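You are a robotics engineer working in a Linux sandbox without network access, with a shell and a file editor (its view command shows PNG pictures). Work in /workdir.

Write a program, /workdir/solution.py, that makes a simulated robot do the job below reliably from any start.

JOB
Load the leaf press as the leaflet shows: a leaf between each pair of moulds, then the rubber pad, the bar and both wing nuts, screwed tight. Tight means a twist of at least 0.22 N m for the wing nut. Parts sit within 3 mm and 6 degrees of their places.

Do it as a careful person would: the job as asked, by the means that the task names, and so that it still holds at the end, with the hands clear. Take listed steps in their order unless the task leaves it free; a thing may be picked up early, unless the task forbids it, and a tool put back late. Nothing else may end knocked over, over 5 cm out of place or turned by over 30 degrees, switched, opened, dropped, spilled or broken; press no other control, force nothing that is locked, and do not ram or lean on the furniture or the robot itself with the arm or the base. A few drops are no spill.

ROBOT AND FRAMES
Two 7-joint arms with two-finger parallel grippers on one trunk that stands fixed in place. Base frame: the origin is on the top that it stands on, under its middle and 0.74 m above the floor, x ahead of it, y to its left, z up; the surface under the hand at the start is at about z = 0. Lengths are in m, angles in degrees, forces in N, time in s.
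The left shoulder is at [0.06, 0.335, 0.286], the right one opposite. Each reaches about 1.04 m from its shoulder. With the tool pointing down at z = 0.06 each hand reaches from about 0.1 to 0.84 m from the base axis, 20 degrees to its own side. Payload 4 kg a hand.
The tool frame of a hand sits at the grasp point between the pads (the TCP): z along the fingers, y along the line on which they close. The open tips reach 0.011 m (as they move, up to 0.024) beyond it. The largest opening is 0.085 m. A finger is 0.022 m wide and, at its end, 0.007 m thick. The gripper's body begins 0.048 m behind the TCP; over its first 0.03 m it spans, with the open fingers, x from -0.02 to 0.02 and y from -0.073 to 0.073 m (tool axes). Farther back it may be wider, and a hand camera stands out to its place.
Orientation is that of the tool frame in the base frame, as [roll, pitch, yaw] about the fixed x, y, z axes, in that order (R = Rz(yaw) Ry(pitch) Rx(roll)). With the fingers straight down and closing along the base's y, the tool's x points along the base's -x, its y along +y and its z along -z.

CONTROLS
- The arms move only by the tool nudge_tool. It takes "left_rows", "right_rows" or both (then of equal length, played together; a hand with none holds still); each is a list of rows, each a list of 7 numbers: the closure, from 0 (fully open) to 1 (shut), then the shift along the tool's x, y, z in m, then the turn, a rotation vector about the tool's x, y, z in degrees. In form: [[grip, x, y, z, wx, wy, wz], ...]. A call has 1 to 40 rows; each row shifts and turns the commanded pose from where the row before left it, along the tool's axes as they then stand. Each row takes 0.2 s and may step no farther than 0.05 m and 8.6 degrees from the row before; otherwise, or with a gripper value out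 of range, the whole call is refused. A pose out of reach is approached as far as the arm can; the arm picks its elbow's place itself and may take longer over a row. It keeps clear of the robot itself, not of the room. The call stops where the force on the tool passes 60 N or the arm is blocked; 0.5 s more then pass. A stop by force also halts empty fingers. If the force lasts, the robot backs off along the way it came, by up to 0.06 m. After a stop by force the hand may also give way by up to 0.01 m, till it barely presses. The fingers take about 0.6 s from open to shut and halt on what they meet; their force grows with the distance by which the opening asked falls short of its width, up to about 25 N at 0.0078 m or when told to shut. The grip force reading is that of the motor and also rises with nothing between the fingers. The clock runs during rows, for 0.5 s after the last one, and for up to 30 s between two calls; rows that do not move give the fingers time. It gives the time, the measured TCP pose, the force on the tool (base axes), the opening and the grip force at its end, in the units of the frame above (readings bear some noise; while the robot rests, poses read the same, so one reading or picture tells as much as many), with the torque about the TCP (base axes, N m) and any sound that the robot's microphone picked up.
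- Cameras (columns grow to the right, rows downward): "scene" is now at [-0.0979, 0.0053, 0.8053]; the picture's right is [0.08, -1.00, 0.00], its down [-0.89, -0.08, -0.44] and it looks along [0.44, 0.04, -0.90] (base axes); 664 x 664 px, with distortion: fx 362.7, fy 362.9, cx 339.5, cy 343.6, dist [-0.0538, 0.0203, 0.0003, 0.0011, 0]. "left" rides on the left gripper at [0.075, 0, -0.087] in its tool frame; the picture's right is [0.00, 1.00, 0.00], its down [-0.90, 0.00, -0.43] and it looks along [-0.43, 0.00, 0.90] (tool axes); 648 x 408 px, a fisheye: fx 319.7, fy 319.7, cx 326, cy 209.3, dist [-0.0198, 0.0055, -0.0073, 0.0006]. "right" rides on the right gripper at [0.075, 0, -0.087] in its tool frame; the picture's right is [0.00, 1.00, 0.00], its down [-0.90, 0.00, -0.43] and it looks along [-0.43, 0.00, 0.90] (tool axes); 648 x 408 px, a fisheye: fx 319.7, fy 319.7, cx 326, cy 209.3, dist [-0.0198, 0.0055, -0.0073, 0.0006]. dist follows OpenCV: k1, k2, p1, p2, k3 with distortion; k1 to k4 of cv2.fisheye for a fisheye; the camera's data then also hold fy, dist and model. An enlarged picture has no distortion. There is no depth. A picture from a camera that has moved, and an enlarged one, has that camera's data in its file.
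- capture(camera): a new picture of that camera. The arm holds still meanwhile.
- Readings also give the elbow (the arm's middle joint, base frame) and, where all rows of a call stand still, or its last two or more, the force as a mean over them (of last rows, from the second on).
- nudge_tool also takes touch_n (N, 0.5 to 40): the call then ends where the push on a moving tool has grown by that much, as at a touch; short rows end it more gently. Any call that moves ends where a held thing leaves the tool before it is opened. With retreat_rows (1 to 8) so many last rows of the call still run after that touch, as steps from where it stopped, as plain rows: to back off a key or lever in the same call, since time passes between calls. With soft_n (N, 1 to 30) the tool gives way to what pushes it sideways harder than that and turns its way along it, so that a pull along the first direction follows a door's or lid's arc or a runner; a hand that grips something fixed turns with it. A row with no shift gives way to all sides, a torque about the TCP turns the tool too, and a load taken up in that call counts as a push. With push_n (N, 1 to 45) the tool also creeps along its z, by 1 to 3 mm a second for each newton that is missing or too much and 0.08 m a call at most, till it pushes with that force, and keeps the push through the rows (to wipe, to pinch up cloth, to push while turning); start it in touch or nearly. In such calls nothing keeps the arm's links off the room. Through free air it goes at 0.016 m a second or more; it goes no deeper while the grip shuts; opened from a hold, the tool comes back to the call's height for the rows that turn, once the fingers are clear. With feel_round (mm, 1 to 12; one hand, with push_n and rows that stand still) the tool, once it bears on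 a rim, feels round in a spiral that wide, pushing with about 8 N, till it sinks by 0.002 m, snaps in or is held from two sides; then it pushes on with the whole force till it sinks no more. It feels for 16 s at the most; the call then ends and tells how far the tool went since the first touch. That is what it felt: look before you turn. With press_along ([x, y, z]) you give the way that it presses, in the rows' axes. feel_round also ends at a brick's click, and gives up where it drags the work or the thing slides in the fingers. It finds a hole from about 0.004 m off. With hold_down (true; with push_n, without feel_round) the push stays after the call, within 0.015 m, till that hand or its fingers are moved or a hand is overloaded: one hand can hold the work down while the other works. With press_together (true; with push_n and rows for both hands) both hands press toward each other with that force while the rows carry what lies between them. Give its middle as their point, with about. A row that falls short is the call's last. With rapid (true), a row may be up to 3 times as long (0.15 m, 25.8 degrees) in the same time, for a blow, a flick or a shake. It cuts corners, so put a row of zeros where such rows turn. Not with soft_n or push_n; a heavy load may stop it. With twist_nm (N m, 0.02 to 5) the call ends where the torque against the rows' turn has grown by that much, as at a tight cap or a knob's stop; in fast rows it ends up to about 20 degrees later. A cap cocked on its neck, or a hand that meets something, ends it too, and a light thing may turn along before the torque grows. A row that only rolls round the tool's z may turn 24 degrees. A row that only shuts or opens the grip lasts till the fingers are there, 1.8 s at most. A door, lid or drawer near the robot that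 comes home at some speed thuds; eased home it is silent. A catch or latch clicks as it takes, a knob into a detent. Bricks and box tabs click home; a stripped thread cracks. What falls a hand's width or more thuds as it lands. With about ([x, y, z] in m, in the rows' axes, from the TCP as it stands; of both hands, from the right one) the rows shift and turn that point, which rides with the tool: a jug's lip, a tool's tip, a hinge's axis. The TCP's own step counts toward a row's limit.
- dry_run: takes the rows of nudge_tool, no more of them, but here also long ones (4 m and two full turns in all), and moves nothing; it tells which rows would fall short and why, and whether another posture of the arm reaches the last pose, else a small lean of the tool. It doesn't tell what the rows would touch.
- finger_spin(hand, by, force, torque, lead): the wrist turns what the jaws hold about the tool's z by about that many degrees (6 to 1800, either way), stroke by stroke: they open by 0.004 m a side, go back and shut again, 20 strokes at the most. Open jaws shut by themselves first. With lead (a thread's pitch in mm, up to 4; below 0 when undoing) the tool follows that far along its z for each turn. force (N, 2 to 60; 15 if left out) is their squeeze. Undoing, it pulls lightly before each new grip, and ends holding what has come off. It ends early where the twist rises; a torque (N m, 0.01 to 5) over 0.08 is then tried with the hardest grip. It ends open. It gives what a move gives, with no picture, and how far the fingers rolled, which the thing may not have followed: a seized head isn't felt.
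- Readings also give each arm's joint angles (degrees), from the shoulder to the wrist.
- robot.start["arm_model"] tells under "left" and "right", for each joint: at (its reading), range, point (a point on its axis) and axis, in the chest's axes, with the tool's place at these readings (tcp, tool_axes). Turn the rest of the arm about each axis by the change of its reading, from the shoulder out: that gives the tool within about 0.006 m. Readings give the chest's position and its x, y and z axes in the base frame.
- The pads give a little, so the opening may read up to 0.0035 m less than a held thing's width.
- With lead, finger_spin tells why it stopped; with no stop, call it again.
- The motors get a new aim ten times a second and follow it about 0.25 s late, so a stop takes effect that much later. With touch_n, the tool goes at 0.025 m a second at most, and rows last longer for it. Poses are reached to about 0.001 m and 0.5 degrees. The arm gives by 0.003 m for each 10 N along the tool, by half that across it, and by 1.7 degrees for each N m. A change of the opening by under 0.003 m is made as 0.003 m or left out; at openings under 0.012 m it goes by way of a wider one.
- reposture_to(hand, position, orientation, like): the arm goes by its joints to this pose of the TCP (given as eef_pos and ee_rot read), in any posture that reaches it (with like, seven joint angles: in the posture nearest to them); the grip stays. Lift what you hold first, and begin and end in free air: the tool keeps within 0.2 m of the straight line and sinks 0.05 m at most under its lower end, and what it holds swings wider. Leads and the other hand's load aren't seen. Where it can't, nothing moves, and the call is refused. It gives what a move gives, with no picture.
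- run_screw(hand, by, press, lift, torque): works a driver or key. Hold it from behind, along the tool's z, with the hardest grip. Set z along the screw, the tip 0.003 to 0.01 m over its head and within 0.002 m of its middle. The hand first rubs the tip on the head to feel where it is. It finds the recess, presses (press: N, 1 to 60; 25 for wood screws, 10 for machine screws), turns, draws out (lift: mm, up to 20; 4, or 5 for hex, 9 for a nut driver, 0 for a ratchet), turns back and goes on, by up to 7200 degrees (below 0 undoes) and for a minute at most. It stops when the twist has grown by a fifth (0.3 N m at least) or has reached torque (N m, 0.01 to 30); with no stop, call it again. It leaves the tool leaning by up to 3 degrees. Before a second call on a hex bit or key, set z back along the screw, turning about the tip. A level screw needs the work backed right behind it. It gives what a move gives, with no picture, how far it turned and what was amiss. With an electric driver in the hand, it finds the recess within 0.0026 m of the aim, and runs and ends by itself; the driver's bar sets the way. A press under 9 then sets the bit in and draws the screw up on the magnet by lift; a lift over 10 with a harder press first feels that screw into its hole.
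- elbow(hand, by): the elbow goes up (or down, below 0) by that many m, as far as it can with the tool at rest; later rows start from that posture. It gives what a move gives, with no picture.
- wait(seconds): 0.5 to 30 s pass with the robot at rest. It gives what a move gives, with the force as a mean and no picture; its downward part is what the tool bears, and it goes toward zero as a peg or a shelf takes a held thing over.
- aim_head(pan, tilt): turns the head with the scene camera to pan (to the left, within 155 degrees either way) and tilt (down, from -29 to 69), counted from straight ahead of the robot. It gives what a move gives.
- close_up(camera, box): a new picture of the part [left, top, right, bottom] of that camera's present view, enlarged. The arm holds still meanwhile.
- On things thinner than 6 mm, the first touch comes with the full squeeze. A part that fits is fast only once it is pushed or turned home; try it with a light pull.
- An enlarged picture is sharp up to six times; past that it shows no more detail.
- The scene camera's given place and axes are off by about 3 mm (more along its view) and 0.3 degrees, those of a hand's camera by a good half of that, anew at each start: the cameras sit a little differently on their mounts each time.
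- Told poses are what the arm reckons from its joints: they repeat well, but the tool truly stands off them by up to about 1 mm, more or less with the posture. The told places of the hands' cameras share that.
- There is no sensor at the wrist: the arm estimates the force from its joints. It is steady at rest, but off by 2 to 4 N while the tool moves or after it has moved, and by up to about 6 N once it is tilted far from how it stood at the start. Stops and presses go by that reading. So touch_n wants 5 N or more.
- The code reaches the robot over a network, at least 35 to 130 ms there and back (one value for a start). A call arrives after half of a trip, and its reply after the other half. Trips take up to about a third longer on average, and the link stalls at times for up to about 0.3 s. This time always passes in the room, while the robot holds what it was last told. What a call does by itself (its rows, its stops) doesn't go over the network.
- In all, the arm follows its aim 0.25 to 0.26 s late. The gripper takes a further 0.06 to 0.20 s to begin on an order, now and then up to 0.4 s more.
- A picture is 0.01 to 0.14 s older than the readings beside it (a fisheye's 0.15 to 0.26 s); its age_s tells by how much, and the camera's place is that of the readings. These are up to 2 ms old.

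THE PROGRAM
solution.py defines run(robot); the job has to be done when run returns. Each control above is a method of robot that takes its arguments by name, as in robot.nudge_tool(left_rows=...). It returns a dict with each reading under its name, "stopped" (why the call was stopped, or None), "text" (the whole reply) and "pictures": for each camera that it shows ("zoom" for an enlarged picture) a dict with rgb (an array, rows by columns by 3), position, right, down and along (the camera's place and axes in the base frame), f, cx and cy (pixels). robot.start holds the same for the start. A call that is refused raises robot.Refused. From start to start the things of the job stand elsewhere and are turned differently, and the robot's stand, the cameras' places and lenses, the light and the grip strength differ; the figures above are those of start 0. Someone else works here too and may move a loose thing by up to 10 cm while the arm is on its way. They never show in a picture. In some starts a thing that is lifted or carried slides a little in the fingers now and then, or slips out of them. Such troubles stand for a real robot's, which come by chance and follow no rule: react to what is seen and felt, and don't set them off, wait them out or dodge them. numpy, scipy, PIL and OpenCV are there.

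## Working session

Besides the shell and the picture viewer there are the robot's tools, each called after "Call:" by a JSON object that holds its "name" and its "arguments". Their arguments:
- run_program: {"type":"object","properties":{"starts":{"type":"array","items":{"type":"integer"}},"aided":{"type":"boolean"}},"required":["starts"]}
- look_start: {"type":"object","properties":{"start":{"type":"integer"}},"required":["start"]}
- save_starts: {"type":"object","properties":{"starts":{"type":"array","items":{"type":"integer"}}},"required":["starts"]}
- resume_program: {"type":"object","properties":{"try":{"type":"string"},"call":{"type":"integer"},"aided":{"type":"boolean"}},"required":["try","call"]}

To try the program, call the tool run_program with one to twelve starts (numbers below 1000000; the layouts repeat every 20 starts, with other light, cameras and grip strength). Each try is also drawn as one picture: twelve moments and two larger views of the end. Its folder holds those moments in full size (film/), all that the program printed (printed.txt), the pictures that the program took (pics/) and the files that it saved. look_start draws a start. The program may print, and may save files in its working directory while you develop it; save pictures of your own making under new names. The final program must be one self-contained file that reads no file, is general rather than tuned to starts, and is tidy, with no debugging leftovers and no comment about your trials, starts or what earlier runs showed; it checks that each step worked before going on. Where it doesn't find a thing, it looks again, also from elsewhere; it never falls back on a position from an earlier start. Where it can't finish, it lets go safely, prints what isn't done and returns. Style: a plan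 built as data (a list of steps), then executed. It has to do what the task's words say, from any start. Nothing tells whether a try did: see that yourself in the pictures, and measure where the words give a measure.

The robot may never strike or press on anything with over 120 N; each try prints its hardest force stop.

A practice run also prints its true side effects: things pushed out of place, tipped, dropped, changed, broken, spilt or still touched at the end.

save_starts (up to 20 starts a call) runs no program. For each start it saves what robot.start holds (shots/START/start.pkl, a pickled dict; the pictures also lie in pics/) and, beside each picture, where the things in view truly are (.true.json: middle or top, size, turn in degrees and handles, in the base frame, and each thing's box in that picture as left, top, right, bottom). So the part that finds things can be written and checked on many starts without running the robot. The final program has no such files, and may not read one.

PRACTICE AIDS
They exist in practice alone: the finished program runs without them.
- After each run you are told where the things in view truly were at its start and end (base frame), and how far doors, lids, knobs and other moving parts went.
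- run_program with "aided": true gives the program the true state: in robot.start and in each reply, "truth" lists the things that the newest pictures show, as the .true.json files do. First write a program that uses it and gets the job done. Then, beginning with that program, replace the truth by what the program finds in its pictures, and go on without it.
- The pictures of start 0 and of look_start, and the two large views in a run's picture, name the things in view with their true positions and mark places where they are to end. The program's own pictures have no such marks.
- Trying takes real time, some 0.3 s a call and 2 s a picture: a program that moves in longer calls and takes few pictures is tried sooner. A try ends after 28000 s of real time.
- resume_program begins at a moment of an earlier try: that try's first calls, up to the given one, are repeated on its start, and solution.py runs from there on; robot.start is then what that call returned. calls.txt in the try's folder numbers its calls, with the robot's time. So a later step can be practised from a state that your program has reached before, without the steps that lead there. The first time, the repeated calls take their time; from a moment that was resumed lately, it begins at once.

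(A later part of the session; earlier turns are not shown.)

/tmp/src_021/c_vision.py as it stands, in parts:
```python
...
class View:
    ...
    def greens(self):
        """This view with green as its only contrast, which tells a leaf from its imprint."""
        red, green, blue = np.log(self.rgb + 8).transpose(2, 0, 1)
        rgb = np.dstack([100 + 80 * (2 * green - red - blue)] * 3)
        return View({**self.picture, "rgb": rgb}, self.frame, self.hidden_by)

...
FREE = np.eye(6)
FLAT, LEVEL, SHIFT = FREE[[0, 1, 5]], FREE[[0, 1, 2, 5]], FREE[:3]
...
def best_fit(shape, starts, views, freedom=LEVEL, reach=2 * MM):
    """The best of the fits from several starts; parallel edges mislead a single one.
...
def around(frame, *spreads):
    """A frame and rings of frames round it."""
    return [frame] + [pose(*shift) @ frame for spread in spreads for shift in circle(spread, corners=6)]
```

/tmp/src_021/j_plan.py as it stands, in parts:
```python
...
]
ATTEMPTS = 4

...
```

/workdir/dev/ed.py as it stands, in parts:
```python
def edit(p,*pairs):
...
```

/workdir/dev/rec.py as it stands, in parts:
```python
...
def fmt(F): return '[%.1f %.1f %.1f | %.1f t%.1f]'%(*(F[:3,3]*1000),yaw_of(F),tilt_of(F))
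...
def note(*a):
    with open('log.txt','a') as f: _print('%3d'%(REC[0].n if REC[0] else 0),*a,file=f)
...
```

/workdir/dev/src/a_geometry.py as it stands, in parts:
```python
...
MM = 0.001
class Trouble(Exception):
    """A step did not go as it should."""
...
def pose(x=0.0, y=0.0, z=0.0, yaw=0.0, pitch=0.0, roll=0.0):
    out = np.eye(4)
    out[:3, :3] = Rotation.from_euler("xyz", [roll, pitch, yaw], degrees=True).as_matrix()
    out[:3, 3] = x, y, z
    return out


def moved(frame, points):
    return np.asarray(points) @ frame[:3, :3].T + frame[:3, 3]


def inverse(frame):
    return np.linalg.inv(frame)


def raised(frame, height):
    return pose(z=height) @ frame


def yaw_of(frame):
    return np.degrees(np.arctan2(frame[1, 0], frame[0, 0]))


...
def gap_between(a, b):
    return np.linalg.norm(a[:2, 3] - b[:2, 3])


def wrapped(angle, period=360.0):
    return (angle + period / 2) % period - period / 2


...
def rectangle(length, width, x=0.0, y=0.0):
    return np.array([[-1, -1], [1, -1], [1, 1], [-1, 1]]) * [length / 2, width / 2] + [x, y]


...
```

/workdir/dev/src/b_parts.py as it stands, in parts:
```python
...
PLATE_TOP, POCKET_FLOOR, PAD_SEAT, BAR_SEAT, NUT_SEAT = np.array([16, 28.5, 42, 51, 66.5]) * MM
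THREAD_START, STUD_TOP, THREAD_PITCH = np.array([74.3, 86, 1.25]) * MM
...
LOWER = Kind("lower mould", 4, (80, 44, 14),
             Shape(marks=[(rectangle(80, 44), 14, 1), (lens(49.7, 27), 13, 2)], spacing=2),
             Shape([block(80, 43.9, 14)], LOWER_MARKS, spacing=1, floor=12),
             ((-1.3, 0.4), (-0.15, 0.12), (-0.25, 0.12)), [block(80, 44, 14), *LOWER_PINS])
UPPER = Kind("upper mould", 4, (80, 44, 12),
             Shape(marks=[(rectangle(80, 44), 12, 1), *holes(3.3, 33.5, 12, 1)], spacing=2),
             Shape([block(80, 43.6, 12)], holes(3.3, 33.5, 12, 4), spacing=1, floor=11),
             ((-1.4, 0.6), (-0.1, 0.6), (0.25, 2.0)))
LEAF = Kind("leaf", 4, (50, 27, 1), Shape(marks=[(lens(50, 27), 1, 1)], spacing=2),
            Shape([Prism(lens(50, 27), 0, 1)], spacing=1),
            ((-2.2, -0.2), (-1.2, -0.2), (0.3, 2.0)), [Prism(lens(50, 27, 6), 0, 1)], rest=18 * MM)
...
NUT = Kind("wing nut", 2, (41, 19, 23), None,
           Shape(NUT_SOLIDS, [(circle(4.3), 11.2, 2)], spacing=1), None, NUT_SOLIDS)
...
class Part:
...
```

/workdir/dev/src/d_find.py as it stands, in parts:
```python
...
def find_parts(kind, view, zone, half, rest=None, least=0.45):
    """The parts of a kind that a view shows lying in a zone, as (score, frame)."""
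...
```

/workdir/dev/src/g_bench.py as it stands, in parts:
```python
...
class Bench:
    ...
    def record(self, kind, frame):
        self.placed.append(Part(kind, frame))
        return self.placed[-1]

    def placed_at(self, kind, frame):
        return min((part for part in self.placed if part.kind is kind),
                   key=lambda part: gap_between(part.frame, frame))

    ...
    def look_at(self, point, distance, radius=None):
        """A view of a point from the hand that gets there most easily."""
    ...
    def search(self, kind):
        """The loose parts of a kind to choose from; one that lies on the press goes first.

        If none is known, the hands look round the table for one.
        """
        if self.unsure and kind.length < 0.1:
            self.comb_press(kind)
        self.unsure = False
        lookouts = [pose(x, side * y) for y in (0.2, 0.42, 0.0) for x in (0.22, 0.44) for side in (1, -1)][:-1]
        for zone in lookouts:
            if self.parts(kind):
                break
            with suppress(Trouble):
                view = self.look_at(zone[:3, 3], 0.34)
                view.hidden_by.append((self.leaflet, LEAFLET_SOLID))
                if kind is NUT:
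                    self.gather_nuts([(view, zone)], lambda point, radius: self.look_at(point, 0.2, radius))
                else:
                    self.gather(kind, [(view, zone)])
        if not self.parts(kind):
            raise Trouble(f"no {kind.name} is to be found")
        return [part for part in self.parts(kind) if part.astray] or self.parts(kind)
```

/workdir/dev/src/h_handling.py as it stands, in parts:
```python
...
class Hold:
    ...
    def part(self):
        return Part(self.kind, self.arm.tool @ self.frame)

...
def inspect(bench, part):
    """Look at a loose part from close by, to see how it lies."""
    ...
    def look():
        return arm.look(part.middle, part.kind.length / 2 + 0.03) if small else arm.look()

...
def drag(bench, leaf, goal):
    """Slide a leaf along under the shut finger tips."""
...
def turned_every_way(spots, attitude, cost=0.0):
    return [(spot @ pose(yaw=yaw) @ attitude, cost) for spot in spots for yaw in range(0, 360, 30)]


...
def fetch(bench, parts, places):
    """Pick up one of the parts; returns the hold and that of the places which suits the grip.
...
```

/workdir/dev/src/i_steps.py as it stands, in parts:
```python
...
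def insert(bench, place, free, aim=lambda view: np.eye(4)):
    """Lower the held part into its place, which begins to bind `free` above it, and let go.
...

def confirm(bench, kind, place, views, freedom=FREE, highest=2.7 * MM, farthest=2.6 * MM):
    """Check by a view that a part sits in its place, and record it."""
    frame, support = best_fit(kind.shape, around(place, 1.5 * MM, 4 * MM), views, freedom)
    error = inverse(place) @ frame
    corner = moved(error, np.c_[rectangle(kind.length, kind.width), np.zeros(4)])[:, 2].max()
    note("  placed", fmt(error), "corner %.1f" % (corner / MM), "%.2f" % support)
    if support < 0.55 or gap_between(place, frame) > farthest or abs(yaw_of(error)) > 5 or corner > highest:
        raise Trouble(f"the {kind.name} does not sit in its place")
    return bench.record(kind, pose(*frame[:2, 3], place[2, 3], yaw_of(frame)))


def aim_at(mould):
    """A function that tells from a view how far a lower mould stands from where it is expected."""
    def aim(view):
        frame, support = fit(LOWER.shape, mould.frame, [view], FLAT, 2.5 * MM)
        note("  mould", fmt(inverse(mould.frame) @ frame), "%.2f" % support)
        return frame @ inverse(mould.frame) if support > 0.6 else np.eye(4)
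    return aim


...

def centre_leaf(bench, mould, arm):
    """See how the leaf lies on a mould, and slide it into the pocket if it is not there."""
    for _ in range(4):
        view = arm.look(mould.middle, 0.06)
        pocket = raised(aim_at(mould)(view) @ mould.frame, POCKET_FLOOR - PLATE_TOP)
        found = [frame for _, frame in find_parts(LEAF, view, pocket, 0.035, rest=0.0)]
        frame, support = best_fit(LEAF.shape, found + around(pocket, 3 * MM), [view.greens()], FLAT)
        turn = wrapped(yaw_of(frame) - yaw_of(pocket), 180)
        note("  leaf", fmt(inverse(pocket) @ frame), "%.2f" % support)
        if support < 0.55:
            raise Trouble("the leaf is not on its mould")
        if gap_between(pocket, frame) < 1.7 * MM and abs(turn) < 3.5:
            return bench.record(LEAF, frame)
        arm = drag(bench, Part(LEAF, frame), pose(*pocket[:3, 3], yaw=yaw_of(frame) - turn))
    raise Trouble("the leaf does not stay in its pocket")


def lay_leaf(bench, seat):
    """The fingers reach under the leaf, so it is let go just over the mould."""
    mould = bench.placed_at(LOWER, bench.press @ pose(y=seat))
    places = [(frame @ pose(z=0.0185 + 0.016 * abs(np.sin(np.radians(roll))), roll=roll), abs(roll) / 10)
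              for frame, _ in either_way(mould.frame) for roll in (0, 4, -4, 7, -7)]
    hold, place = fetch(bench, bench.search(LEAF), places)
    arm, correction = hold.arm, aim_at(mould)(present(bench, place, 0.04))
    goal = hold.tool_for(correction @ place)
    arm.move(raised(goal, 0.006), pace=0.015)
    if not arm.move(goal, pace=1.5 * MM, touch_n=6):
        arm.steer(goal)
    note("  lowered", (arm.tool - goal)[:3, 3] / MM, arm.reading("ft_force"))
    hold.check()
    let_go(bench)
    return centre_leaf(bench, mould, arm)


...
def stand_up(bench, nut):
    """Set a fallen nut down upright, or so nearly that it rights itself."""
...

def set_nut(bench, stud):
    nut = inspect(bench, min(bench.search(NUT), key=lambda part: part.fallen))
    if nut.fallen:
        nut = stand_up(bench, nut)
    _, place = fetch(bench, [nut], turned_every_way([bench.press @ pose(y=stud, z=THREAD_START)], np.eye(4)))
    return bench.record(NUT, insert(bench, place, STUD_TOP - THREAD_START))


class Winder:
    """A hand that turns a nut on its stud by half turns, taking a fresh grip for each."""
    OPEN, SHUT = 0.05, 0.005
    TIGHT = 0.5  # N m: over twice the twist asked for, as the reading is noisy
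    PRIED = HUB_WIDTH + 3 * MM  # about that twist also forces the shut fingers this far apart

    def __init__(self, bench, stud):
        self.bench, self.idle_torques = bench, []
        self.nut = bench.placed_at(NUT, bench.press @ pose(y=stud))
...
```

```bash
cd /workdir && cat dev/src/a_geometry.py dev/src/c_vision.py
```

```text
"""Load the leaf press: lower moulds, leaves, upper moulds, pad, bar and wing nuts.

Parts are found by fitting their edges to pictures. Grips are chosen against a model of
the bench and of the arms, and each step is checked by eye or by touch.
Lengths are in metres unless multiplied by MM; angles are in degrees.
"""
import itertools
from collections import Counter
from contextlib import suppress
from dataclasses import dataclass
from functools import lru_cache

import cv2
import numpy as np
from scipy.spatial.transform import Rotation

MM = 0.001


class Trouble(Exception):
    """A step did not go as it should."""


# ---------------------------------------------------------------- geometry

def pose(x=0.0, y=0.0, z=0.0, yaw=0.0, pitch=0.0, roll=0.0):
    out = np.eye(4)
    out[:3, :3] = Rotation.from_euler("xyz", [roll, pitch, yaw], degrees=True).as_matrix()
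    out[:3, 3] = x, y, z
    return out


def moved(frame, points):
    return np.asarray(points) @ frame[:3, :3].T + frame[:3, 3]


def inverse(frame):
    return np.linalg.inv(frame)


def raised(frame, height):
    return pose(z=height) @ frame


def yaw_of(frame):
    return np.degrees(np.arctan2(frame[1, 0], frame[0, 0]))


def levelled(frame):
    return pose(*frame[:3, 3], yaw=yaw_of(frame))


def tilt_of(frame):
    return np.degrees(np.arccos(np.clip(frame[2, 2], -1, 1)))


def turn_between(a, b):
    """Rotation vector from frame a to frame b, in the axes of a."""
    return Rotation.from_matrix(a[:3, :3].T @ b[:3, :3]).as_rotvec(degrees=True)


def gap_between(a, b):
    return np.linalg.norm(a[:2, 3] - b[:2, 3])


def wrapped(angle, period=360.0):
    return (angle + period / 2) % period - period / 2


def unit(vectors):
    return vectors / np.maximum(np.linalg.norm(vectors, axis=-1, keepdims=True), 1e-12)


def rectangle(length, width, x=0.0, y=0.0):
    return np.array([[-1, -1], [1, -1], [1, 1], [-1, 1]]) * [length / 2, width / 2] + [x, y]


def circle(radius, x=0.0, y=0.0, corners=32):
    angle = np.arange(corners) * 2 * np.pi / corners
    return radius * np.stack([np.cos(angle), np.sin(angle)], 1) + [x, y]


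def lens(length, width, corners=16):
    """Outline of a leaf, pointed at both ends."""
    u = np.linspace(-1, 1, corners + 1)[:-1]
    side = np.stack([u * length / 2, -width / 2 * (1 - np.abs(u) ** 2.06)], 1)
    return np.vstack([side, -side])


class Prism:
    """A convex solid: an anticlockwise outline (mm) between two heights (mm)."""

    def __init__(self, outline, low, high, frame=None):
        frame = np.eye(4) if frame is None else frame
        count = len(outline)
        foot = moved(frame, np.c_[outline, np.full(count, low)] * MM)
        top = moved(frame, np.c_[outline, np.full(count, high)] * MM)
        up = np.tile(frame[:3, 2], (count, 1))
        sides = unit(np.cross(np.roll(top, -1, 0) - top, up))
        self.normals = np.vstack([sides, up[:1], -up[:1]])
        self.offsets = np.sum(self.normals * np.vstack([top, top[:1], foot[:1]]), 1)
        self.starts = np.vstack([top, foot, foot])
        self.ends = np.vstack([np.roll(top, -1, 0), np.roll(foot, -1, 0), top])
        self.faces = np.stack([np.vstack([sides] * 3),
                               np.vstack([up, -up, np.roll(sides, 1, 0)])], 1)

    def hides(self, points, eye):
        """Which points cannot be seen from the eye for this solid."""
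        outside = points @ self.normals.T - self.offsets + 0.1 * MM
        rate = (eye - points) @ self.normals.T
        crossing = -outside / np.where(np.abs(rate) < 1e-12, 1e-12, rate)
        enters = np.where(rate < 0, crossing, 0.0).max(1)
        leaves = np.where(rate >= 0, crossing, 1.0).min(1)
        return enters < leaves

    def distance(self, points):
        return (points @ self.normals.T - self.offsets).max(-1)


class Shape:
    """What a thing looks like: the edges of its solids and the curves on its faces.

    A mark is (outline in mm, height in mm, weight). Edges lower than `floor` (mm) are
    left out, because shadows blur them.
    """

    def __init__(self, solids=(), marks=(), spacing=1.5, floor=-np.inf, edge_weight=1.0):
        self.solids = list(solids)
        lines = [(a, b, faces, edge_weight) for solid in self.solids
                 for a, b, faces in zip(solid.starts, solid.ends, solid.faces)]
        for outline, height, weight in marks:
            ring = np.c_[outline, np.full(len(outline), height)] * MM
            lines += [(a, b, np.array([[0, 0, 1.0], [0, 0, -1.0]]), weight)
                      for a, b in zip(ring, np.roll(ring, -1, 0))]
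        points, tangents, faces, weights = [], [], [], []
        for a, b, face_pair, weight in lines:
            length = np.linalg.norm(b - a) / (spacing * MM)
            count = max(1, round(length))
            for share in (np.arange(count) + 0.5) / count:
                points.append(a + share * (b - a))
                tangents.append(unit(b - a))
                faces.append(face_pair)
                weights.append(weight * length / count)
        keep = (np.array(points)[:, 2] > floor * MM) & (np.array(weights) > 0)
        self.points, self.tangents, self.faces, self.weights = (
            np.array(v)[keep] for v in (points, tangents, faces, weights))
        bend = np.sum(self.faces[:, 0] * self.faces[:, 1], 1)
        self.crease, self.drawn = bend < 0.5, bend < -0.99

    def outline(self, frame, eye, hidden_by=()):
        """Visible edge points, tangents and weights, in the thing's own axes."""
        own_eye = moved(inverse(frame), eye)
        facing = np.einsum("nkj,nj->nk", self.faces, own_eye - self.points) > 0
        seen = np.where(self.crease, facing.any(1), facing[:, 0] != facing[:, 1])
        seen = np.where(self.drawn, facing[:, 0], seen)
        for solid in self.solids:
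            seen &= self.drawn | ~solid.hides(self.points, own_eye)
        for place, solid in hidden_by:
            back = inverse(place)
            seen &= ~solid.hides(moved(back @ frame, self.points), moved(back, eye))
        return self.points[seen], self.tangents[seen], self.weights[seen]


# ---------------------------------------------------------------- pictures

class View:
    """A picture with its camera, standing at `frame` or else where the robot says."""

    def __init__(self, picture, frame=None, hidden_by=()):
        self.picture, self.frame, self.hidden_by = picture, frame, list(hidden_by)
        self.rgb = np.asarray(picture["rgb"], np.float32)
        if frame is None:
            u, _, v = np.linalg.svd(np.array([picture[k] for k in ("right", "down", "along")]).T)
            self.frame = pose(*picture["position"])
            self.frame[:3, :3] = u @ v
        self.eye = self.frame[:3, 3]
        self.smooth = cv2.GaussianBlur(self.rgb, (0, 0), 0.8)

    def project(self, points):
        return project(self.picture, moved(inverse(self.frame), points))

    def shows(self, pixels, margin=3):
        height, width = self.rgb.shape[:2]
        return np.all((pixels >= margin) & (pixels < [width - margin, height - margin]), -1)

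    def at(self, pixels):
        pixels = pixels.astype(np.float32)
        return cv2.remap(self.smooth, pixels[..., 0], pixels[..., 1], cv2.INTER_CUBIC,
                         borderMode=cv2.BORDER_REPLICATE)

    def visible(self, points):
        seen = self.shows(self.project(points))
        for place, solid in self.hidden_by:
            back = inverse(place)
            seen &= ~solid.hides(moved(back, points), moved(back, self.eye))
        return seen

    def greens(self):
        """This view with green as its only contrast, which tells a leaf from its imprint."""
        red, green, blue = np.log(self.rgb + 8).transpose(2, 0, 1)
        rgb = np.dstack([100 + 80 * (2 * green - red - blue)] * 3)
        return View({**self.picture, "rgb": rgb}, self.frame, self.hidden_by)

    def colour(self, points):
        return np.median(self.at(self.project(points)[None])[0], 0)


def project(lens_data, points):
    """Pixels of points given in a camera's axes."""
    flat = points[..., :2] / np.maximum(points[..., 2:], 1e-3)
    k = lens_data.get("dist")
    if k is not None and lens_data.get("model") == "fisheye":
        angle = np.arctan2(np.linalg.norm(points[..., :2], axis=-1, keepdims=True), points[..., 2:])
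        angle = np.minimum(angle, 1.4)
        flat = unit(points[..., :2]) * angle * np.polyval([*k[::-1], 1], angle ** 2)
    elif k is not None:
        x, y = flat[..., 0], flat[..., 1]
        r2 = x * x + y * y
        gain = np.polyval([k[4], k[1], k[0], 1], np.minimum(r2, 3.0))
        flat = np.stack([x * gain + 2 * k[2] * x * y + k[3] * (r2 + 2 * x * x),
                         y * gain + 2 * k[3] * x * y + k[2] * (r2 + 2 * y * y)], -1)
    focal = [lens_data["f"], lens_data.get("fy", lens_data["f"])]
    return flat * focal + [lens_data["cx"], lens_data["cy"]]


class Chart:
    """A view redrawn square to the xy plane of a frame, true for things in that plane."""

    def __init__(self, view, frame, half, step):
        self.view, self.frame, self.step = view, frame, step
        counts = np.round(np.broadcast_to(half, 2) / step).astype(int)
        grid = np.mgrid[-counts[0]:counts[0] + 1, -counts[1]:counts[1] + 1].transpose(1, 2, 0)
        self.grid = np.dstack([grid * step, np.zeros(grid.shape[:2])])
        self.points = moved(frame, self.grid)
        self.rgb = np.maximum(view.at(view.project(self.points)), 0)
        seen = view.visible(self.points.reshape(-1, 3)).reshape(grid.shape[:2])
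        self.seen = cv2.erode(seen.astype(np.uint8), np.ones((5, 5))) > 0
        level = np.median(self.rgb[self.seen]) if self.seen.any() else 100.0
        tone = cv2.GaussianBlur(np.log(self.rgb + 0.3 * level + 1), (0, 0), 0.8)
        dx, dy = cv2.Sobel(tone, -1, 0, 1), cv2.Sobel(tone, -1, 1, 0)
        edges = np.dstack([(dx * dx - dy * dy).sum(2), 2 * (dx * dy).sum(2)])
        size = np.linalg.norm(edges, axis=2)
        grain = np.median(size[self.seen]) if self.seen.any() else 1.0
        self.edges = (edges * (self.seen / (size + 12 * grain + 1e-4))[..., None]).astype(np.float32)

    def match(self, shape, attitudes, count=1, apart=0.02):
        """Best places (score, frame) for a shape, tried in these attitudes to the chart."""
        best = np.full(self.seen.shape, -1.0, np.float32)
        which = np.zeros(self.seen.shape, int)
        eye = moved(inverse(self.frame), self.view.eye)

        def on_chart(points):
            return (eye + (points - eye) * eye[2] / (eye[2] - points[:, 2:]))[:, :2]

        for index, attitude in enumerate(attitudes):
            points, tangents, weights = shape.outline(attitude, eye)
            spots = on_chart(moved(attitude, points))
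            along = on_chart(moved(attitude, points + tangents * MM)) - spots
            weights = weights * np.linalg.norm(along, axis=1)
            angle = 2 * np.arctan2(along[:, 1], along[:, 0])
            cells = np.round(spots / self.step).astype(int)
            reach = np.abs(cells).max(0)
            kernel = np.zeros((*(2 * reach + 1), 2), np.float32)
            np.add.at(kernel, tuple((cells + reach).T),
                      -np.c_[np.cos(angle), np.sin(angle)] * (weights / weights.sum())[:, None])
            score = sum(cv2.filter2D(self.edges[..., k], -1, kernel[..., k],
                                     borderType=cv2.BORDER_CONSTANT) for k in (0, 1))
            which[score > best] = index
            best = np.maximum(best, score)
        found = []
        for _ in range(count):
            cell = np.unravel_index(best.argmax(), best.shape)
            found.append((float(best[cell]), self.frame @ pose(*self.grid[cell]) @ attitudes[which[cell]]))
            cv2.circle(best, (int(cell[1]), int(cell[0])), int(apart / self.step), -1.0, -1)
        return found


def edge_offsets(view, points, tangents, reach):
    """How far the picture's edges lie off these edge points, across them, in pixels."""
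    pixels = view.project(points)
    along = view.project(points + tangents * 0.1 * MM) - pixels
    scale = view.picture["f"] / np.linalg.norm(points - view.eye, axis=1).mean()
    foreshortening = np.linalg.norm(along, axis=1) / (0.1 * MM * scale)
    along = unit(along)
    across = along[:, ::-1] * [1, -1]
    reach = max(reach * scale, 1.5)
    steps = np.arange(-np.ceil(reach) - 2, np.ceil(reach) + 2.25, 0.5)
    lines = pixels[:, None] + steps[None, :, None] * across[:, None]
    profile = sum(view.at(lines + k * along[:, None]) for k in (-2, -1, 0, 1, 2)) / 5
    slope = np.linalg.norm(profile[:, 2:] - profile[:, :-2], axis=2)
    steps = steps[1:-1]
    peaks = np.zeros_like(slope)
    middle = slope[:, 1:-1]
    peaks[:, 1:-1] = middle * (middle >= slope[:, :-2]) * (middle > slope[:, 2:])
    pick = (peaks * np.exp(-(steps / reach) ** 2)).argmax(1).clip(1, len(steps) - 2)
    rows = np.arange(len(pick))
    before, peak, after = (slope[rows, pick + k] for k in (-1, 0, 1))
    offsets = steps[pick] + 0.25 * ((after - before) / np.maximum(2 * peak - before - after, 1e-6)).clip(-1, 1)
    clarity = peaks[rows, pick] ** 2 / (peaks[rows, pick] ** 2 + (0.02 * profile.mean((1, 2)) + 1.5) ** 2)
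    return pixels, across, offsets, clarity, np.minimum(foreshortening, 1) * view.shows(pixels), scale


# The ways in which a thing may move in a fit: rows of a shift and a turn, in the base axes.
FREE = np.eye(6)
FLAT, LEVEL, SHIFT = FREE[[0, 1, 5]], FREE[[0, 1, 2, 5]], FREE[:3]


def nudged(frame, change):
    """The frame shifted and turned (radians) about its origin, along the base axes."""
    out = frame.copy()
    out[:3, :3] = Rotation.from_rotvec(change[3:]).as_matrix() @ frame[:3, :3]
    out[:3, 3] += change[:3]
    return out


def fit(shape, frame, views, freedom=LEVEL, reach=2 * MM, stiffness=0.02):
    """Move a shape until its edges lie on the pictures' edges.

    Returns the frame and the share of its visible edges that the pictures bear out.
    """
    prior = stiffness * freedom ** 2 @ [1e6, 1e6, 1e6, 1e3, 1e3, 1e3]
    total, support = np.zeros(len(freedom)), 0.0
    for width in np.geomspace(reach, 0.35 * MM, 8):
        rows, errors, weights, agree, whole = [], [], [], 0.0, 1e-9
        for view in views:
            points, tangents, weight = shape.outline(frame, view.eye, view.hidden_by)
            if len(points) < 8:
                continue
            pixels, across, offsets, clarity, shown, scale = edge_offsets(
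                view, moved(frame, points), tangents @ frame[:3, :3].T, width)
            shifts = [view.project(moved(nudged(frame, 1e-5 * way), points)) - pixels for way in freedom]
            rows.append(np.einsum("knj,nj->nk", shifts, across) / 1e-5)
            errors.append(offsets)
            spread = max(0.5 * width * scale, 0.7)
            weights.append(weight * shown * clarity / (1 + (offsets / spread) ** 2))
            agree += np.sum(weight * shown * clarity * (np.abs(offsets) < max(0.4 * MM * scale, 1.2)))
            whole += np.sum(weight * shown)
        if whole < 5:
            return frame, 0.0
        rows, errors, weights = np.vstack(rows), np.hstack(errors), np.hstack(weights)
        step = np.linalg.solve(rows.T @ (rows * weights[:, None]) + np.diag(prior),
                               rows.T @ (weights * errors) - prior * total)
        total += step
        frame, support = nudged(frame, step @ freedom), agree / whole
    return frame, support


def best_fit(shape, starts, views, freedom=LEVEL, reach=2 * MM):
    """The best of the fits from several starts; parallel edges mislead a single one.

    The starts are tried a few at a time, until the pictures bear one out well.
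    """
    best = (starts[0], 0.0)
    for first in range(0, len(starts), 7):
        fits = [fit(shape, start, views, freedom, reach) for start in starts[first:first + 7]]
        best = max([best, *fits], key=lambda hit: hit[1])
        if best[1] > 0.78:
            break
    return best


def around(frame, *spreads):
    """A frame and rings of frames round it."""
    return [frame] + [pose(*shift) @ frame for spread in spreads for shift in circle(spread, corners=6)]
```

```bash
cd /workdir && cat dev/src/e_arm.py dev/src/f_planner.py; cat dev/x11.py dev/sum.py dev/v.py
```

```text
# ---------------------------------------------------------------- the arms

UPPER_ARM, FOREARM, WRIST_TO_TCP = 0.4208, 0.3143, 0.3095
AT_REST = pose(yaw=180) @ DOWN


class Link:
    """The robot's controls, with its latest readings."""

    def __init__(self, robot):
        self.robot, self.readings = robot, dict(robot.start)

    def call(self, control, **arguments):
        reply = getattr(self.robot, control)(**arguments)
        self.readings.update(reply)
        return reply

    def picture(self, camera, box=None):
        if box is None:
            return self.call("capture", camera=camera)["pictures"][camera]
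        return self.call("close_up", camera=camera, box=[float(v) for v in box])["pictures"]["zoom"]


class Reach:
    """What an arm can do with its elbow up.

    A stance is the wrist's bearing, distance and height from the shoulder, the tool's
    lean and its twist. Blending stances gives paths that keep within the joints' ranges.
    """

    def __init__(self, shoulder):
        self.shoulder = np.asarray(shoulder)

    def stance(self, tool):
        wrist = moved(tool, [0, 0, -WRIST_TO_TCP]) - self.shoulder
        bearing = np.degrees(np.arctan2(wrist[1], wrist[0]))
        local = (pose(yaw=-bearing) @ tool)[:3, :3]
        lean = unit(np.cross([0, 0, -1], local[:, 2])) * np.degrees(np.arccos(min(-local[2, 2], 1)))
        upright = AT_REST[:3, :3].T @ Rotation.from_rotvec(-lean, degrees=True).as_matrix() @ local
        return np.array([bearing, np.hypot(*wrist[:2]), wrist[2], *lean[:2], yaw_of(upright)])

    def tool(self, stance):
        bearing, radius, height, lean_x, lean_y, twist = stance
        lean = pose(x=radius, z=height)
        lean[:3, :3] = Rotation.from_rotvec([lean_x, lean_y, 0], degrees=True).as_matrix()
        return pose(*self.shoulder, yaw=bearing) @ lean @ AT_REST @ pose(z=WRIST_TO_TCP, yaw=twist)

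    def joints(self, tool):
        """Joint angles, each counted about its link or about the arm's left."""
        bearing, radius, height, *_, twist = self.stance(tool)
        span = np.hypot(radius, height)
        elbow = np.arccos(np.clip((span ** 2 - UPPER_ARM ** 2 - FOREARM ** 2) / (2 * UPPER_ARM * FOREARM), -1, 1))
        lift = np.arctan2(radius, height) - np.arctan2(FOREARM * np.sin(elbow), UPPER_ARM + FOREARM * np.cos(elbow))
        lift, elbow = np.degrees([lift, elbow])
        hand = inverse(pose(yaw=bearing, pitch=lift + elbow)) @ tool @ pose(yaw=180)
        roll = wrapped(np.degrees(np.arctan2(hand[1, 2], hand[0, 2])), 180)
        hand = pose(yaw=-roll) @ hand
        bend = np.degrees(np.arctan2(hand[0, 2], hand[2, 2]))
        spin = twist + wrapped(yaw_of(pose(pitch=-bend) @ hand) - twist)
        return np.array([bearing, lift, 0.0, elbow, roll, bend, spin])

    def margin(self, tool):
        """Degrees by which the hardest-pressed joint stays within its range."""
        bearing, _, _, elbow, _, bend, spin = self.joints(tool)
        return min(3 * (95 - abs(bearing)), 3 * (145 - elbow), elbow - 15, 117 - abs(bend), 175 - abs(spin))


class Arm:
    """One arm with its gripper and its camera."""

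    def __init__(self, link, side):
        self.link, self.side = link, side
        self.outward = 1 if side == "left" else -1
        joints = link.readings["arm_model"][side]["point"]
        self.reach = Reach(np.add(link.readings["chest position"], [*joints[0][:2], joints[1][2]]))
        self.lens = link.readings["pictures"][side]
        self.mount, self.closure = MOUNT, 0.0
        self.parking = self.reach.tool([min(0, 10 * self.outward), 0.42, 0.36, 0, 0, 0])

    def reading(self, name):
        return self.link.readings[f"{self.side}_{name}"]

    @property
    def tool(self):
        roll, pitch, yaw = self.reading("ee_rot")
        return pose(*self.reading("eef_pos"), yaw, pitch, roll)

    @property
    def opening(self):
        return self.reading("opening")

    @property
    def contorted(self):
        """Whether the elbow or the wrist has swung over to where the joints soon run out."""
        return max(abs(self.reading("joint angles")[k]) for k in (2, 4)) > 95

    def rows_through(self, frames, pace):
        """Rows that lead through these frames; a frame given twice is a pause."""
        rows, at = [], self.tool
        for goal in frames:
            shift, turn = goal[:3, 3] - at[:3, 3], turn_between(at, goal)
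            count = 1 + int(max(np.linalg.norm(shift) / pace, np.linalg.norm(turn) / 8.4))
            for k in range(count):
                axes = at[:3, :3] @ Rotation.from_rotvec(turn * k / count, degrees=True).as_matrix()
                rows.append([self.closure, *(axes.T @ shift / count), *(turn / count)])
            at = goal
        return rows

    def play(self, rows, **options):
        """Run rows; returns why they were stopped, or None."""
        for first in range(0, len(rows), 40):
            chunk = np.array(rows[first:first + 40], float).tolist()
            stopped = self.link.call("nudge_tool", **{f"{self.side}_rows": chunk}, **options)["stopped"]
            if stopped:
                return stopped
        return None

    def move(self, *frames, pace=0.036, **options):
        return self.play(self.rows_through(frames, pace), **options)

    def steer(self, goal, span=0.0):
        """Move to a pose in free air and correct until the readings bear it out.

        Something held that reaches `span` from the tool has its ends brought right, too.
        """
        for gain in (1.0, 0.7, 0.7, 0.7, 0.7, 0.7):
            shift, turn = (goal - self.tool)[:3, 3], np.radians(goal[:3, :3] @ turn_between(self.tool, goal))
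            if np.linalg.norm([*shift, *(0.02 * turn), 0.7 * span * turn[2]]) < 0.55 * MM:
                break
            if self.move(nudged(self.tool, gain * np.r_[shift, turn]), pace=0.015):
                raise Trouble(f"the {self.side} hand was stopped")

    def rise(self, height):
        """Go straight up, slowly at first."""
        start = self.tool
        rows = self.rows_through([raised(start, min(height, 0.02))], 0.007)
        self.play(rows + self.rows_through([raised(start, max(height - 0.02, 0))], 0.03))
        self.settle()

    def roll(self, angle, pace=12.0, advance=0.0):
        """Rows that turn the tool about its own axis."""
        count = int(abs(angle) / pace + 0.999)
        return [[self.closure, 0, 0, advance / count, 0, 0, angle / count] for _ in range(count)]

    def press_down(self, force, rows, **options):
        down = self.tool[:3, :3].T @ [0, 0, -1]
        return self.play(rows, push_n=force, press_along=down.tolist(), **options)

    def still(self, count=1):
        return [[self.closure, 0, 0, 0, 0, 0, 0]] * count

    def set_opening(self, opening):
        self.closure = float(np.clip(1 - opening / WIDEST, 0, 1))
        self.play(self.still(2))

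    def settle(self):
        self.link.call("wait", seconds=0.5)

    def reposture(self, tool):
        mirror = self.outward * np.array([-1, 1, 1, 1, 1, 1, 1])
        like = self.reach.joints(tool) * np.where(np.arange(7) % 2, 1, mirror)
        angles = Rotation.from_matrix(tool[:3, :3]).as_euler("xyz", degrees=True)
        self.link.call("reposture_to", hand=self.side, position=tool[:3, 3].tolist(),
                       orientation=angles.tolist(), like=like.tolist())
        self.settle()

    def unwind(self):
        """Go well up and back to the usual posture."""
        for _ in range(6):
            if self.tool[2, 3] < 0.25:
                self.rise(0.28 - self.tool[2, 3])
        if self.tool[2, 3] < 0.17:
            raise Trouble(f"the {self.side} arm cannot get free")
        self.reposture(self.parking)

    def viewpoint(self, point, distance, yaw, lean=0.0):
        """The tool's pose from which the camera looks at a point from this far."""
        attitude = pose(yaw=yaw) @ DOWN @ pose(pitch=lean)
        return pose(*(point - moved(attitude @ self.mount, [0, 0, distance]))) @ attitude

    def look(self, around=None, radius=0.05, hidden_by=()):
        """A view from the hand's camera, enlarged round a point if one is given."""
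        camera, box = self.tool @ self.mount, None
        if around is not None:
            local = moved(inverse(camera), around)
            box = box_round(self.lens, project(self.lens, local), radius / np.linalg.norm(local))
        own = [(self.tool, solid) for solid in hand_solids(self.opening)]
        return View(self.link.picture(self.side, box), camera, own + list(hidden_by))

    def calibrate(self):
        """Find how the camera sits on the hand from where it sees the open fingers."""
        view = View(self.link.picture(self.side, [166, 200, 486, 400]), MOUNT)
        shifts = itertools.product((0, -3, 3), (0, -2, 2, -4, 4), (0, -4, 4))
        starts = [pose(*shift) for shift in np.array(sorted(shifts, key=np.linalg.norm)) * MM]
        pads, support = fit(PADS, best_fit(PADS, starts, [view], SHIFT)[0], [view], SHIFT, stiffness=0.001)
        note("  calibrated", pads[:3, 3] / MM, "%.2f" % support)
        self.mount = inverse(pads) @ MOUNT
        return support > 0.75


def box_round(lens_data, pixel, angle):
    size = np.array(lens_data["rgb"].shape[1::-1])
    half = min(lens_data["f"] * angle, size.min() / 2)
    middle = np.clip(pixel, half, size - half)
    return [*(middle - half), *(middle + half)]
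# ---------------------------------------------------------------- choosing grips and routes

class Obstacles:
    """Solids, each with the frame it stands in, to measure clearances against."""

    def __init__(self, solids):
        normals = [solid.normals @ frame[:3, :3].T for frame, solid in solids]
        self.offsets = np.hstack([solid.offsets + turned @ frame[:3, 3]
                                  for (frame, solid), turned in zip(solids, normals)])
        self.first = np.cumsum([0] + [len(turned) for turned in normals[:-1]])
        self.normals = np.vstack(normals)

    def gaps(self, tools, balls):
        """The least gap to each solid of balls that ride on a tool through these frames."""
        least = np.inf
        for tool in tools:
            depth = self.normals @ moved(tool, balls[:, :3]).T - self.offsets[:, None]
            least = np.minimum(least, (np.maximum.reduceat(depth, self.first) - balls[:, 3]).min(1))
        return least


def part_balls(kind, frame):
    """Points over the underside of a part."""
    along = np.linspace(-0.5, 0.5, int(kind.length / 0.008) + 2) * kind.length
    points = [(x, y * kind.width, 0) for x in along for y in np.linspace(-0.5, 0.5, 5)]
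    return np.c_[moved(frame, points), np.zeros(len(points))]


@dataclass(eq=False)
class Grip:
    """Where the tool stands in a part's axes, how wide it holds, and how awkward that is."""
    tool: np.ndarray
    width: float
    slack: float
    cost: float
    leeway: float = 5 * MM

    @property
    def opening(self):
        return min(self.width + self.slack, WIDEST)

    @property
    def release(self):
        return min(self.width + self.leeway, WIDEST)


def grips_across(turn, width, tip, leans, offsets=(0,), cost=0.0, slacks=(12, 5), leeway=5):
    """Grips on a level part with the finger tips `tip` over its underside (all in mm)."""
    grips = []
    for flip, lean, offset, slack in itertools.product((0, 180), leans, offsets, slacks):
        corner = 9 * abs(np.sin(np.radians(lean)))
        tips = pose(z=(tip + corner) * MM, yaw=turn + flip) @ pose(x=offset * MM) @ DOWN @ pose(pitch=lean)
        grips.append(Grip(tips @ pose(z=-tip_reach(width * MM)), width * MM, slack * MM,
                          cost + (lean / 20) ** 2 + abs(offset) / 10 + 0.5 * (slack < 8), leeway * MM))
    return grips


LEANS = (0, 12, -12, 24, -24, 34, -34)
AWKWARD = 12
HUB_WIDTH, HUB_TURN = 17.7 * MM, -22.5
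GRIPS = {
    LOWER: grips_across(90, 80, 5.5, LEANS, slacks=[5]) + grips_across(0, 44, 5.5, LEANS, (0, 14, -14), 0.3),
    UPPER: grips_across(90, 80, 3, LEANS, slacks=[5]) + grips_across(0, 44, 3, LEANS, (0, 14, -14), 0.3),
    LEAF: grips_across(0, 27, -3.5, (0, 12, -12), leeway=1.6),
    PAD: grips_across(0, 40, 1.5, LEANS),
    BAR: grips_across(0, 40, 2.5, LEANS),
    NUT: grips_across(HUB_TURN, HUB_WIDTH / MM, 1.5, (0, 12, -12, 24, -24), slacks=[14]),
}


def beyond_wings(nut, distance):
    """A frame on the table under a fallen nut's axis, this far from its foot, with x toward the foot."""
    heading = np.degrees(np.arctan2(-nut.frame[1, 2], -nut.frame[0, 2]))
    return pose(*moved(nut.frame, [0, 0, distance])[:2], nut.floor, heading)


def wing_grips(nut):
    """Grips on the wing tips of a fallen nut, with the finger tips just clear of the table."""
    grips = []
    for lean, flip in itertools.product((-25, -12, 0, 12, 25, 35, 45, 55), (0, 180)):
        tips = DOWN @ pose(pitch=-lean) @ pose(x=-np.clip(lean / 3, -11, 11) * MM)
        lowest = moved(tips, np.array([[11, 0, 0], [-11, 0, 0]]) * MM)[:, 2].min()
        tool = beyond_wings(nut, 19 * MM) @ raised(tips, 0.4 * MM - lowest) @ pose(z=-tip_reach(NUT.length), yaw=flip)
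        grips.append(Grip(inverse(nut.frame) @ tool, NUT.length - MM, 14 * MM, abs(lean - 40) / 30))
    return grips


@dataclass(eq=False)
class Transfer:
    """A way to take a part and to put it down."""
    arm: Arm
    part: Part
    grip: Grip
    place: np.ndarray
    cost: float

    @property
    def pick(self):
        return self.part.frame @ self.grip.tool


def strain(arm, tool, obstacles, opening):
    """The cost of lowering a hand to a pose: high near joint limits and obstacles."""
    margin = min(arm.reach.margin(tool), arm.reach.margin(raised(tool, 0.07)))
    if margin < 4:
        return np.inf
    gaps = obstacles.gaps([raised(tool, height) for height in (0, 0.02, 0.045)], hand_balls(opening)) / MM
    if gaps.min() < 0.3:
        return np.inf
    return (max(0, 40 - margin) / 20) ** 2 + np.sum(np.maximum(0, 7 - gaps) ** 2) / 25


def crossing(arm, point):
    """The cost of reaching over to the other arm's side."""
    return (max(0.0, -arm.outward * point[1]) / 0.04) ** 2


def best_transfer(arms, part, places, obstacles):
    """The cheapest way to bring a part to one of the places (frame, cost), or None."""
    best = None
    grips = wing_grips(part) if part.kind is NUT and part.fallen else GRIPS[part.kind]
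    for grip, arm in itertools.product(sorted(grips, key=lambda g: g.cost), arms):
        if best and grip.cost >= best.cost:
            break
        taking = grip.cost + crossing(arm, part.middle) + strain(arm, part.frame @ grip.tool, obstacles, grip.opening)
        for place, extra in places:
            if taking + extra < (best.cost if best else np.inf):
                cost = taking + extra + strain(arm, place @ grip.tool, obstacles, grip.release)
                if cost < (best.cost if best else np.inf):
                    best = Transfer(arm, part, grip, place, cost)
    return best


def route(reach, start, goal, obstacles, balls):
    """Frames that lead up, across and down to a goal, as low as is safe, pausing at the corners."""
    best = (-np.inf, None)
    for rise, tuck in itertools.product((0, 0.02, 0.04, 0.06, 0.09, 0.12, 0.16), (0, 0.05, 0.11)):
        top = min(max(start[2, 3], goal[2, 3]), 0.2) + rise
        a, b = (reach.stance(raised(end, max(0, top - end[2, 3]))) for end in (start, goal))
        shares = np.linspace(0, 1, 3 * int(np.max(np.abs(b - a) / [3.5, 0.03, 0.03, 7, 7, 7.5])) + 4)
        stances = a + shares[:, None] * (b - a)
        stances[:, 1] -= np.clip(stances[:, 1] - 0.28, 0, tuck) * np.sin(np.pi * shares)
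        path = [reach.tool(stance) for stance in stances]
        gap = obstacles.gaps(path, balls).min()
        if gap > best[0] + MM:
            best = (gap, [path[0], *path[::3], path[-1], goal])
        if gap > 0.02:
            break
    return best[1]
def lay_down(bench,nut,rest,yaws):
    keep=GRIPS[NUT]; GRIPS[NUT]=[g for g in wing_grips(Part(NUT,NUT_RESTS[1]))]
    for g in GRIPS[NUT]: g.tool=pose(y=0.003)@g.tool
    try: t=choose(bench,[nut],[(pose(x,y,0.0015,yaw)@rest,0) for x,y in ((0.45,-0.36),(0.4,-0.33),(0.5,-0.33)) for yaw in yaws])
    finally: GRIPS[NUT]=keep
    take(bench,t); return inspect(bench,put_down(bench,t.place))
def run(robot):
    bench=resumed(robot,'021_start34',state_of('021_start34',506))
    bench.loose=[p for p in bench.loose if p.kind is not NUT]+[Part(NUT,pose(0.3933,-0.2985,0.0095,-2.9,0,90))]
    nut=bench.loose[-1]
    for k,(rest,yaws) in enumerate([(None,0),(nut_resting(90,12),(30,60)),(nut_resting(90,-12),(120,150)),(nut_resting(110),(0,30)),(nut_resting(90,-12),(-30,-60)),(nut_resting(110),(120,150)),(nut_resting(90,12),(180,150))]):
        try:
            nut=inspect(bench,nut)
            if not nut.fallen: nut=lay_down(bench,nut,rest,yaws)
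            note('LYING',fmt(nut.frame),'rock %.0f'%np.degrees(np.arcsin(nut.frame[2,0])))
            nut=stand_up(bench,nut); note('NOW',fmt(nut.frame))
        except Trouble as e:
            note('TROUBLE',e); recover(bench); bench.unsure=False; nut=bench.search(NUT)[0]
import sys,glob,re
for run in sys.argv[1:]:
  for d in sorted(glob.glob(f'/workdir/runs/{run}*')):
    L=open(d+'/log.txt').read().split('\n'); print('==',d.split('/')[-1]); last=None
    for l in L:
        if '!!' in l or 'SOUND' in l or 'Error' in l or 'felt' in l:
            t=l[4:].strip()
            if t!=last: print(l[:3],t[:130].replace('stopped in row','row'))
            last=t
exec(open('/workdir/dev/dbg.py').read())
R=Rec(sys.argv[1]); P=R.pics(); print(P)
sel=[int(a) for a in sys.argv[4:]] or P
mont([draw(R.view(n),[]) for n in sel],int(sys.argv[2]),scale=float(sys.argv[3]))
```

```bash
cd /workdir && cat dev/ed.py && cat > /tmp/e1.py <<'P'
exec(open('/workdir/dev/ed.py').read())
edit('j_plan.py',('ATTEMPTS = 4','ATTEMPTS = 6'))
edit('g_bench.py',('if self.unsure and kind.length < 0.1:','if self.unsure and kind in (LOWER, UPPER, NUT):'))
edit('i_steps.py',
(('def confirm(','def aim_at('),'''def confirm(bench, kind, place, views, freedom=FREE, highest=2.7 * MM, farthest=2.6 * MM):
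    """Check by eye that a part sits in its place, looking closer if in doubt, and record it."""
    outline = np.c_[rectangle(kind.length, kind.width), np.zeros(4)]
    frame, support = best_fit(kind.shape, around(place, 1.5 * MM, 4 * MM), views, freedom)
    if support < 0.6:
        ends = moved(place, [[end * kind.length / 3, 0, kind.height] for end in (1, -1)])
        views = [bench.look_at(end, 0.18, 0.08) for end in ends]
        frame, support = best_fit(kind.shape, around(place, 1.5 * MM, 4 * MM), views, freedom)
    error = inverse(place) @ frame
    corner = moved(error, outline)[:, 2].max()
    note("  placed", fmt(error), "corner %.1f" % (corner / MM), "%.2f" % support)
    if support < 0.5 or gap_between(place, frame) > farthest or abs(yaw_of(error)) > 5 or corner > highest:
        raise Trouble(f"the {kind.name} does not sit in its place")
    return bench.record(kind, pose(*frame[:2, 3], place[2, 3], yaw_of(frame)))


'''),
(('def centre_leaf(','def lay_leaf('),'''def leaf_on(mould, view):
    """The frames of a mould's pocket and of the leaf that lies on the mould, or None for that."""
    pocket = raised(aim_at(mould)(view) @ mould.frame, POCKET_FLOOR - PLATE_TOP)
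    found = [frame for _, frame in find_parts(LEAF, view, pocket, 0.035, rest=0.0)]
    frame, support = best_fit(LEAF.shape, found + around(pocket, 3 * MM), [view.greens()], FLAT)
    note("  leaf", fmt(inverse(pocket) @ frame), "%.2f" % support)
    return pocket, frame if support > 0.55 else None


def centre_leaf(bench, mould, view):
    """See how the leaf lies on a mould, and slide it into the pocket if it is not there."""
    for _ in range(4):
        pocket, frame = leaf_on(mould, view)
        if frame is None:
            raise Trouble("the leaf is not on its mould")
        turn = wrapped(yaw_of(frame) - yaw_of(pocket), 180)
        if gap_between(pocket, frame) < 1.7 * MM and abs(turn) < 3.5:
            return bench.record(LEAF, frame)
        view = drag(bench, Part(LEAF, frame), pose(*pocket[:3, 3], yaw=yaw_of(frame) - turn)).look(mould.middle, 0.06)
    raise Trouble("the leaf does not stay in its pocket")


'''),
('''    mould = bench.placed_at(LOWER, bench.press @ pose(y=seat))
    places = [''','''    mould = bench.placed_at(LOWER, bench.press @ pose(y=seat))
    if bench.unsure:
        view = bench.look_at(mould.middle, 0.18, 0.06)
        if leaf_on(mould, view)[1] is not None:
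            return centre_leaf(bench, mould, view)
    places = ['''),
('return centre_leaf(bench, mould, arm)','return centre_leaf(bench, mould, arm.look(mould.middle, 0.06))'),
(('def set_nut(','class Winder'),'''def set_nut(bench, stud):
    place = bench.press @ pose(y=stud, z=THREAD_START)
    nut = inspect(bench, min(bench.search(NUT), key=lambda part: part.fallen))
    if gap_between(nut.frame, place) < 3 * MM and not nut.fallen:
        bench.loose.remove(nut)
        return bench.record(NUT, pose(*nut.frame[:2, 3], THREAD_START, yaw_of(nut.frame)))
    if nut.fallen:
        nut = stand_up(bench, nut)
    _, place = fetch(bench, [nut], turned_every_way([place], np.eye(4)))
    return bench.record(NUT, insert(bench, place, STUD_TOP - THREAD_START))


'''))
P
python3 /tmp/e1.py && dev/build.sh dev/rec.py && python3 dev/stats.py 021 2>&1 | head -40
```

```text
def edit(p,*pairs):
    p='/workdir/dev/src/'+p; s=open(p).read()
    for a,b in pairs:
        if isinstance(a,tuple):
            i=s.index(a[0]); a=s[i:s.index(a[1],i) if a[1] else None]
        assert a in s,a
        s=s.replace(a,b)
    open(p,'w').write(s)
1858 solution.py
look               press     n 10 [0.66 0.67 0.69 0.77 0.77]
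seat lower         sighted   n 87 [0.04 0.84 0.9  0.94 0.96]
seat lower         in hand   n 40 [-0.8  -0.12  0.    0.51  1.9 ] [-1.8 -0.7 -0.1  0.3  0.9] [-1.   -0.21  0.4   0.61  0.8 ] [0.  0.1 0.2 0.5 0.8] [0.86 0.9  0.94 0.96 0.97]
seat lower         lowered   n 40 [-0.36 -0.24  0.17  0.52  0.7 ] [-0.89 -0.52 -0.23  0.11  0.41] [-1.02  0.02  0.47  0.92  3.02]
seat lower         placed    n 40 [-0.7  -0.21  0.2   0.61  0.9 ] [-1.1 -0.4 -0.2  0.5  1. ] [-1.  -0.1  0.3  0.6  1.7] [-0.4  -0.3   0.    0.21  0.5 ] [-0.5   0.19  0.4   0.8   3.8 ] [0.91 0.92 0.96 0.98 0.98]
seat lower         felt      n  2 [-2.18 -2.01 -1.32 -0.63 -0.46]
lay leaf           sighted   n 72 [0.89 0.93 0.96 0.97 0.98]
lay leaf           in hand   n 36 [-1.7  -0.3  -0.05  0.4   0.5 ] [-0.1 -0.  -0.   0.   0.1] [-1.   -0.7  -0.2   0.25  0.5 ] [0.5 0.7 1.  1.4 1.6] [0.95 0.96 0.98 0.99 1.  ]
lay leaf           mould     n 79 [-1.2 -0.9 -0.3  0.6  0.8] [-0.9 -0.6 -0.3  0.2  0.8] [0.76 0.78 0.92 0.99 0.99]
lay leaf           lowered   n 36 [-0.93 -0.41  0.05  0.29  0.45] [-1.17 -0.4  -0.1   0.25  1.02] [-0.48 -0.28  0.01  0.37  0.45]
lay leaf           leaf      n 43 [-1.4  -0.88 -0.1   0.48  0.9 ] [-3.   -1.68  0.    1.26  2.5 ] [-1.4  -0.38  0.2   0.78  1.  ] [0.92 0.96 0.98 0.99 0.99]
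put on upper       sighted   n 70 [0.49 0.79 0.93 0.98 0.99]
put on upper       in hand   n 32 [-1.1 -0.7  0.1  0.9  1.6] [-1.7  -0.79 -0.3   0.    0.1 ] [-2.4  0.3  0.5  0.8  1.3] [0.   0.   0.3  0.79 1.  ] [0.82 0.88 0.94 0.96 0.98]
put on upper       mould     n 32 [-1.4  -0.69  0.05  0.69  1.  ] [-1.5  -1.19 -0.2   0.69  1.2 ] [0.57 0.7  0.92 0.96 0.98]
put on upper       lowered   n 32 [-0.49 -0.45  0.11  0.53  0.91] [-1.35 -0.27  0.17  0.48  0.75] [-0.17  0.15  0.38  0.73  1.09]
put on upper       placed    n 32 [-1.6  -0.89  0.    0.69  0.9 ] [-1.5  -1.3  -0.3   0.29  0.7 ] [0.1 0.5 0.9 1.3 2.1] [-0.7  -0.4  -0.1   0.29  1.1 ] [0.3  0.7  1.1  1.88 2.6 ] [0.75 0.86 0.94 0.99 1.  ]
put on the rubber  sighted   n 20 [0.19 0.87 0.96 0.98 0.98]
put on the rubber  in hand   n 22 [-1.5  -1.35  0.05  1.16  3.2 ] [-1.4  -1.19  0.    1.3   1.4 ] [-5.2  -4.49 -0.5   3.9   6.2 ] [0.   0.11 1.2  2.04 2.4 ] [0.6  0.62 0.7  0.76 0.87]
put on the rubber  lowered   n  9 [-0.3  -0.22 -0.1   0.04  0.2 ] [-0.4  -0.32  0.    0.34  0.5 ] [-2.17 -1.37 16.47 20.77 21.79]
put on the rubber  felt      n  7 [-4.63 -4.03 -1.18  2.84  6.67]
put on the rubber  placed    n  8 [-2.1  -1.05  0.3   1.49  1.7 ] [-0.6  -0.53 -0.2   0.39  0.6 ] [-0.6  -0.04  0.4   1.2   1.2 ] [-0.2  -0.13 -0.1   0.16  0.3 ] [-0.6  -0.04  0.4   1.2   1.2 ] [0.72 0.78 0.85 0.88 0.89]
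put on the bar     sighted   n 19 [0.28 0.32 0.92 0.97 0.97]
put on the bar     in hand   n 16 [-1.6  -0.9  -0.    1.55  2.  ] [-0.3 -0.3 -0.2  0.2  0.3] [-0.6  -0.25  0.2   0.65  0.9 ] [0.  0.1 0.3 0.5 0.5] [0.75 0.78 0.82 0.87 0.9 ]
put on the bar     lowered   n  9 [-0.5  -0.34 -0.1   0.52  0.6 ] [-0.5  -0.18  0.2   0.62  0.7 ] [-0.15  0.19  1.16 13.08 13.13]
put on the bar     felt      n  4 [0.41 0.51 0.85 5.41 7.31]
put on the bar     placed    n  8 [-1.   -0.72  0.    0.95  2.  ] [-1.5  -0.94 -0.35  0.77  1.4 ] [0.2  0.48 0.9  1.63 1.7 ] [-0.1  -0.1   0.15  0.36  0.5 ] [0.2  0.48 0.9  1.63 1.7 ] [0.77 0.77 0.82 0.86 0.88]
put on the         sighted   n 81 [0.74 0.83 0.9  0.94 0.97]
put on the         in hand   n 13 [-0.8  -0.76 -0.2   1.    1.1 ] [-0.4  -0.38  0.    0.18  0.3 ] [0.2  0.4  0.7  1.36 1.4 ] [0.   0.1  0.3  0.92 1.1 ] [0.89 0.9  0.93 0.97 0.97]
put on the         lowered   n 13 [-0.58 -0.09  0.19  0.82  1.17] [-0.77 -0.7   0.18  0.43  0.62] [0.37 0.5  0.71 1.21 1.25]
run down           nut on stud n 13 [0.93 0.94 0.96 0.97 0.97]
put on the         put down  n  9 [-1.08 -0.54  0.4   1.    1.04]
tighten            nut on stud n 20 [0.82 0.84 0.86 0.89 0.9 ]
make sure          nut on stud n 10 [0.84 0.84 0.86 0.87 0.87]
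put on the rubber  put down  n  1 [3.97 3.97 3.97 3.97 3.97]
```

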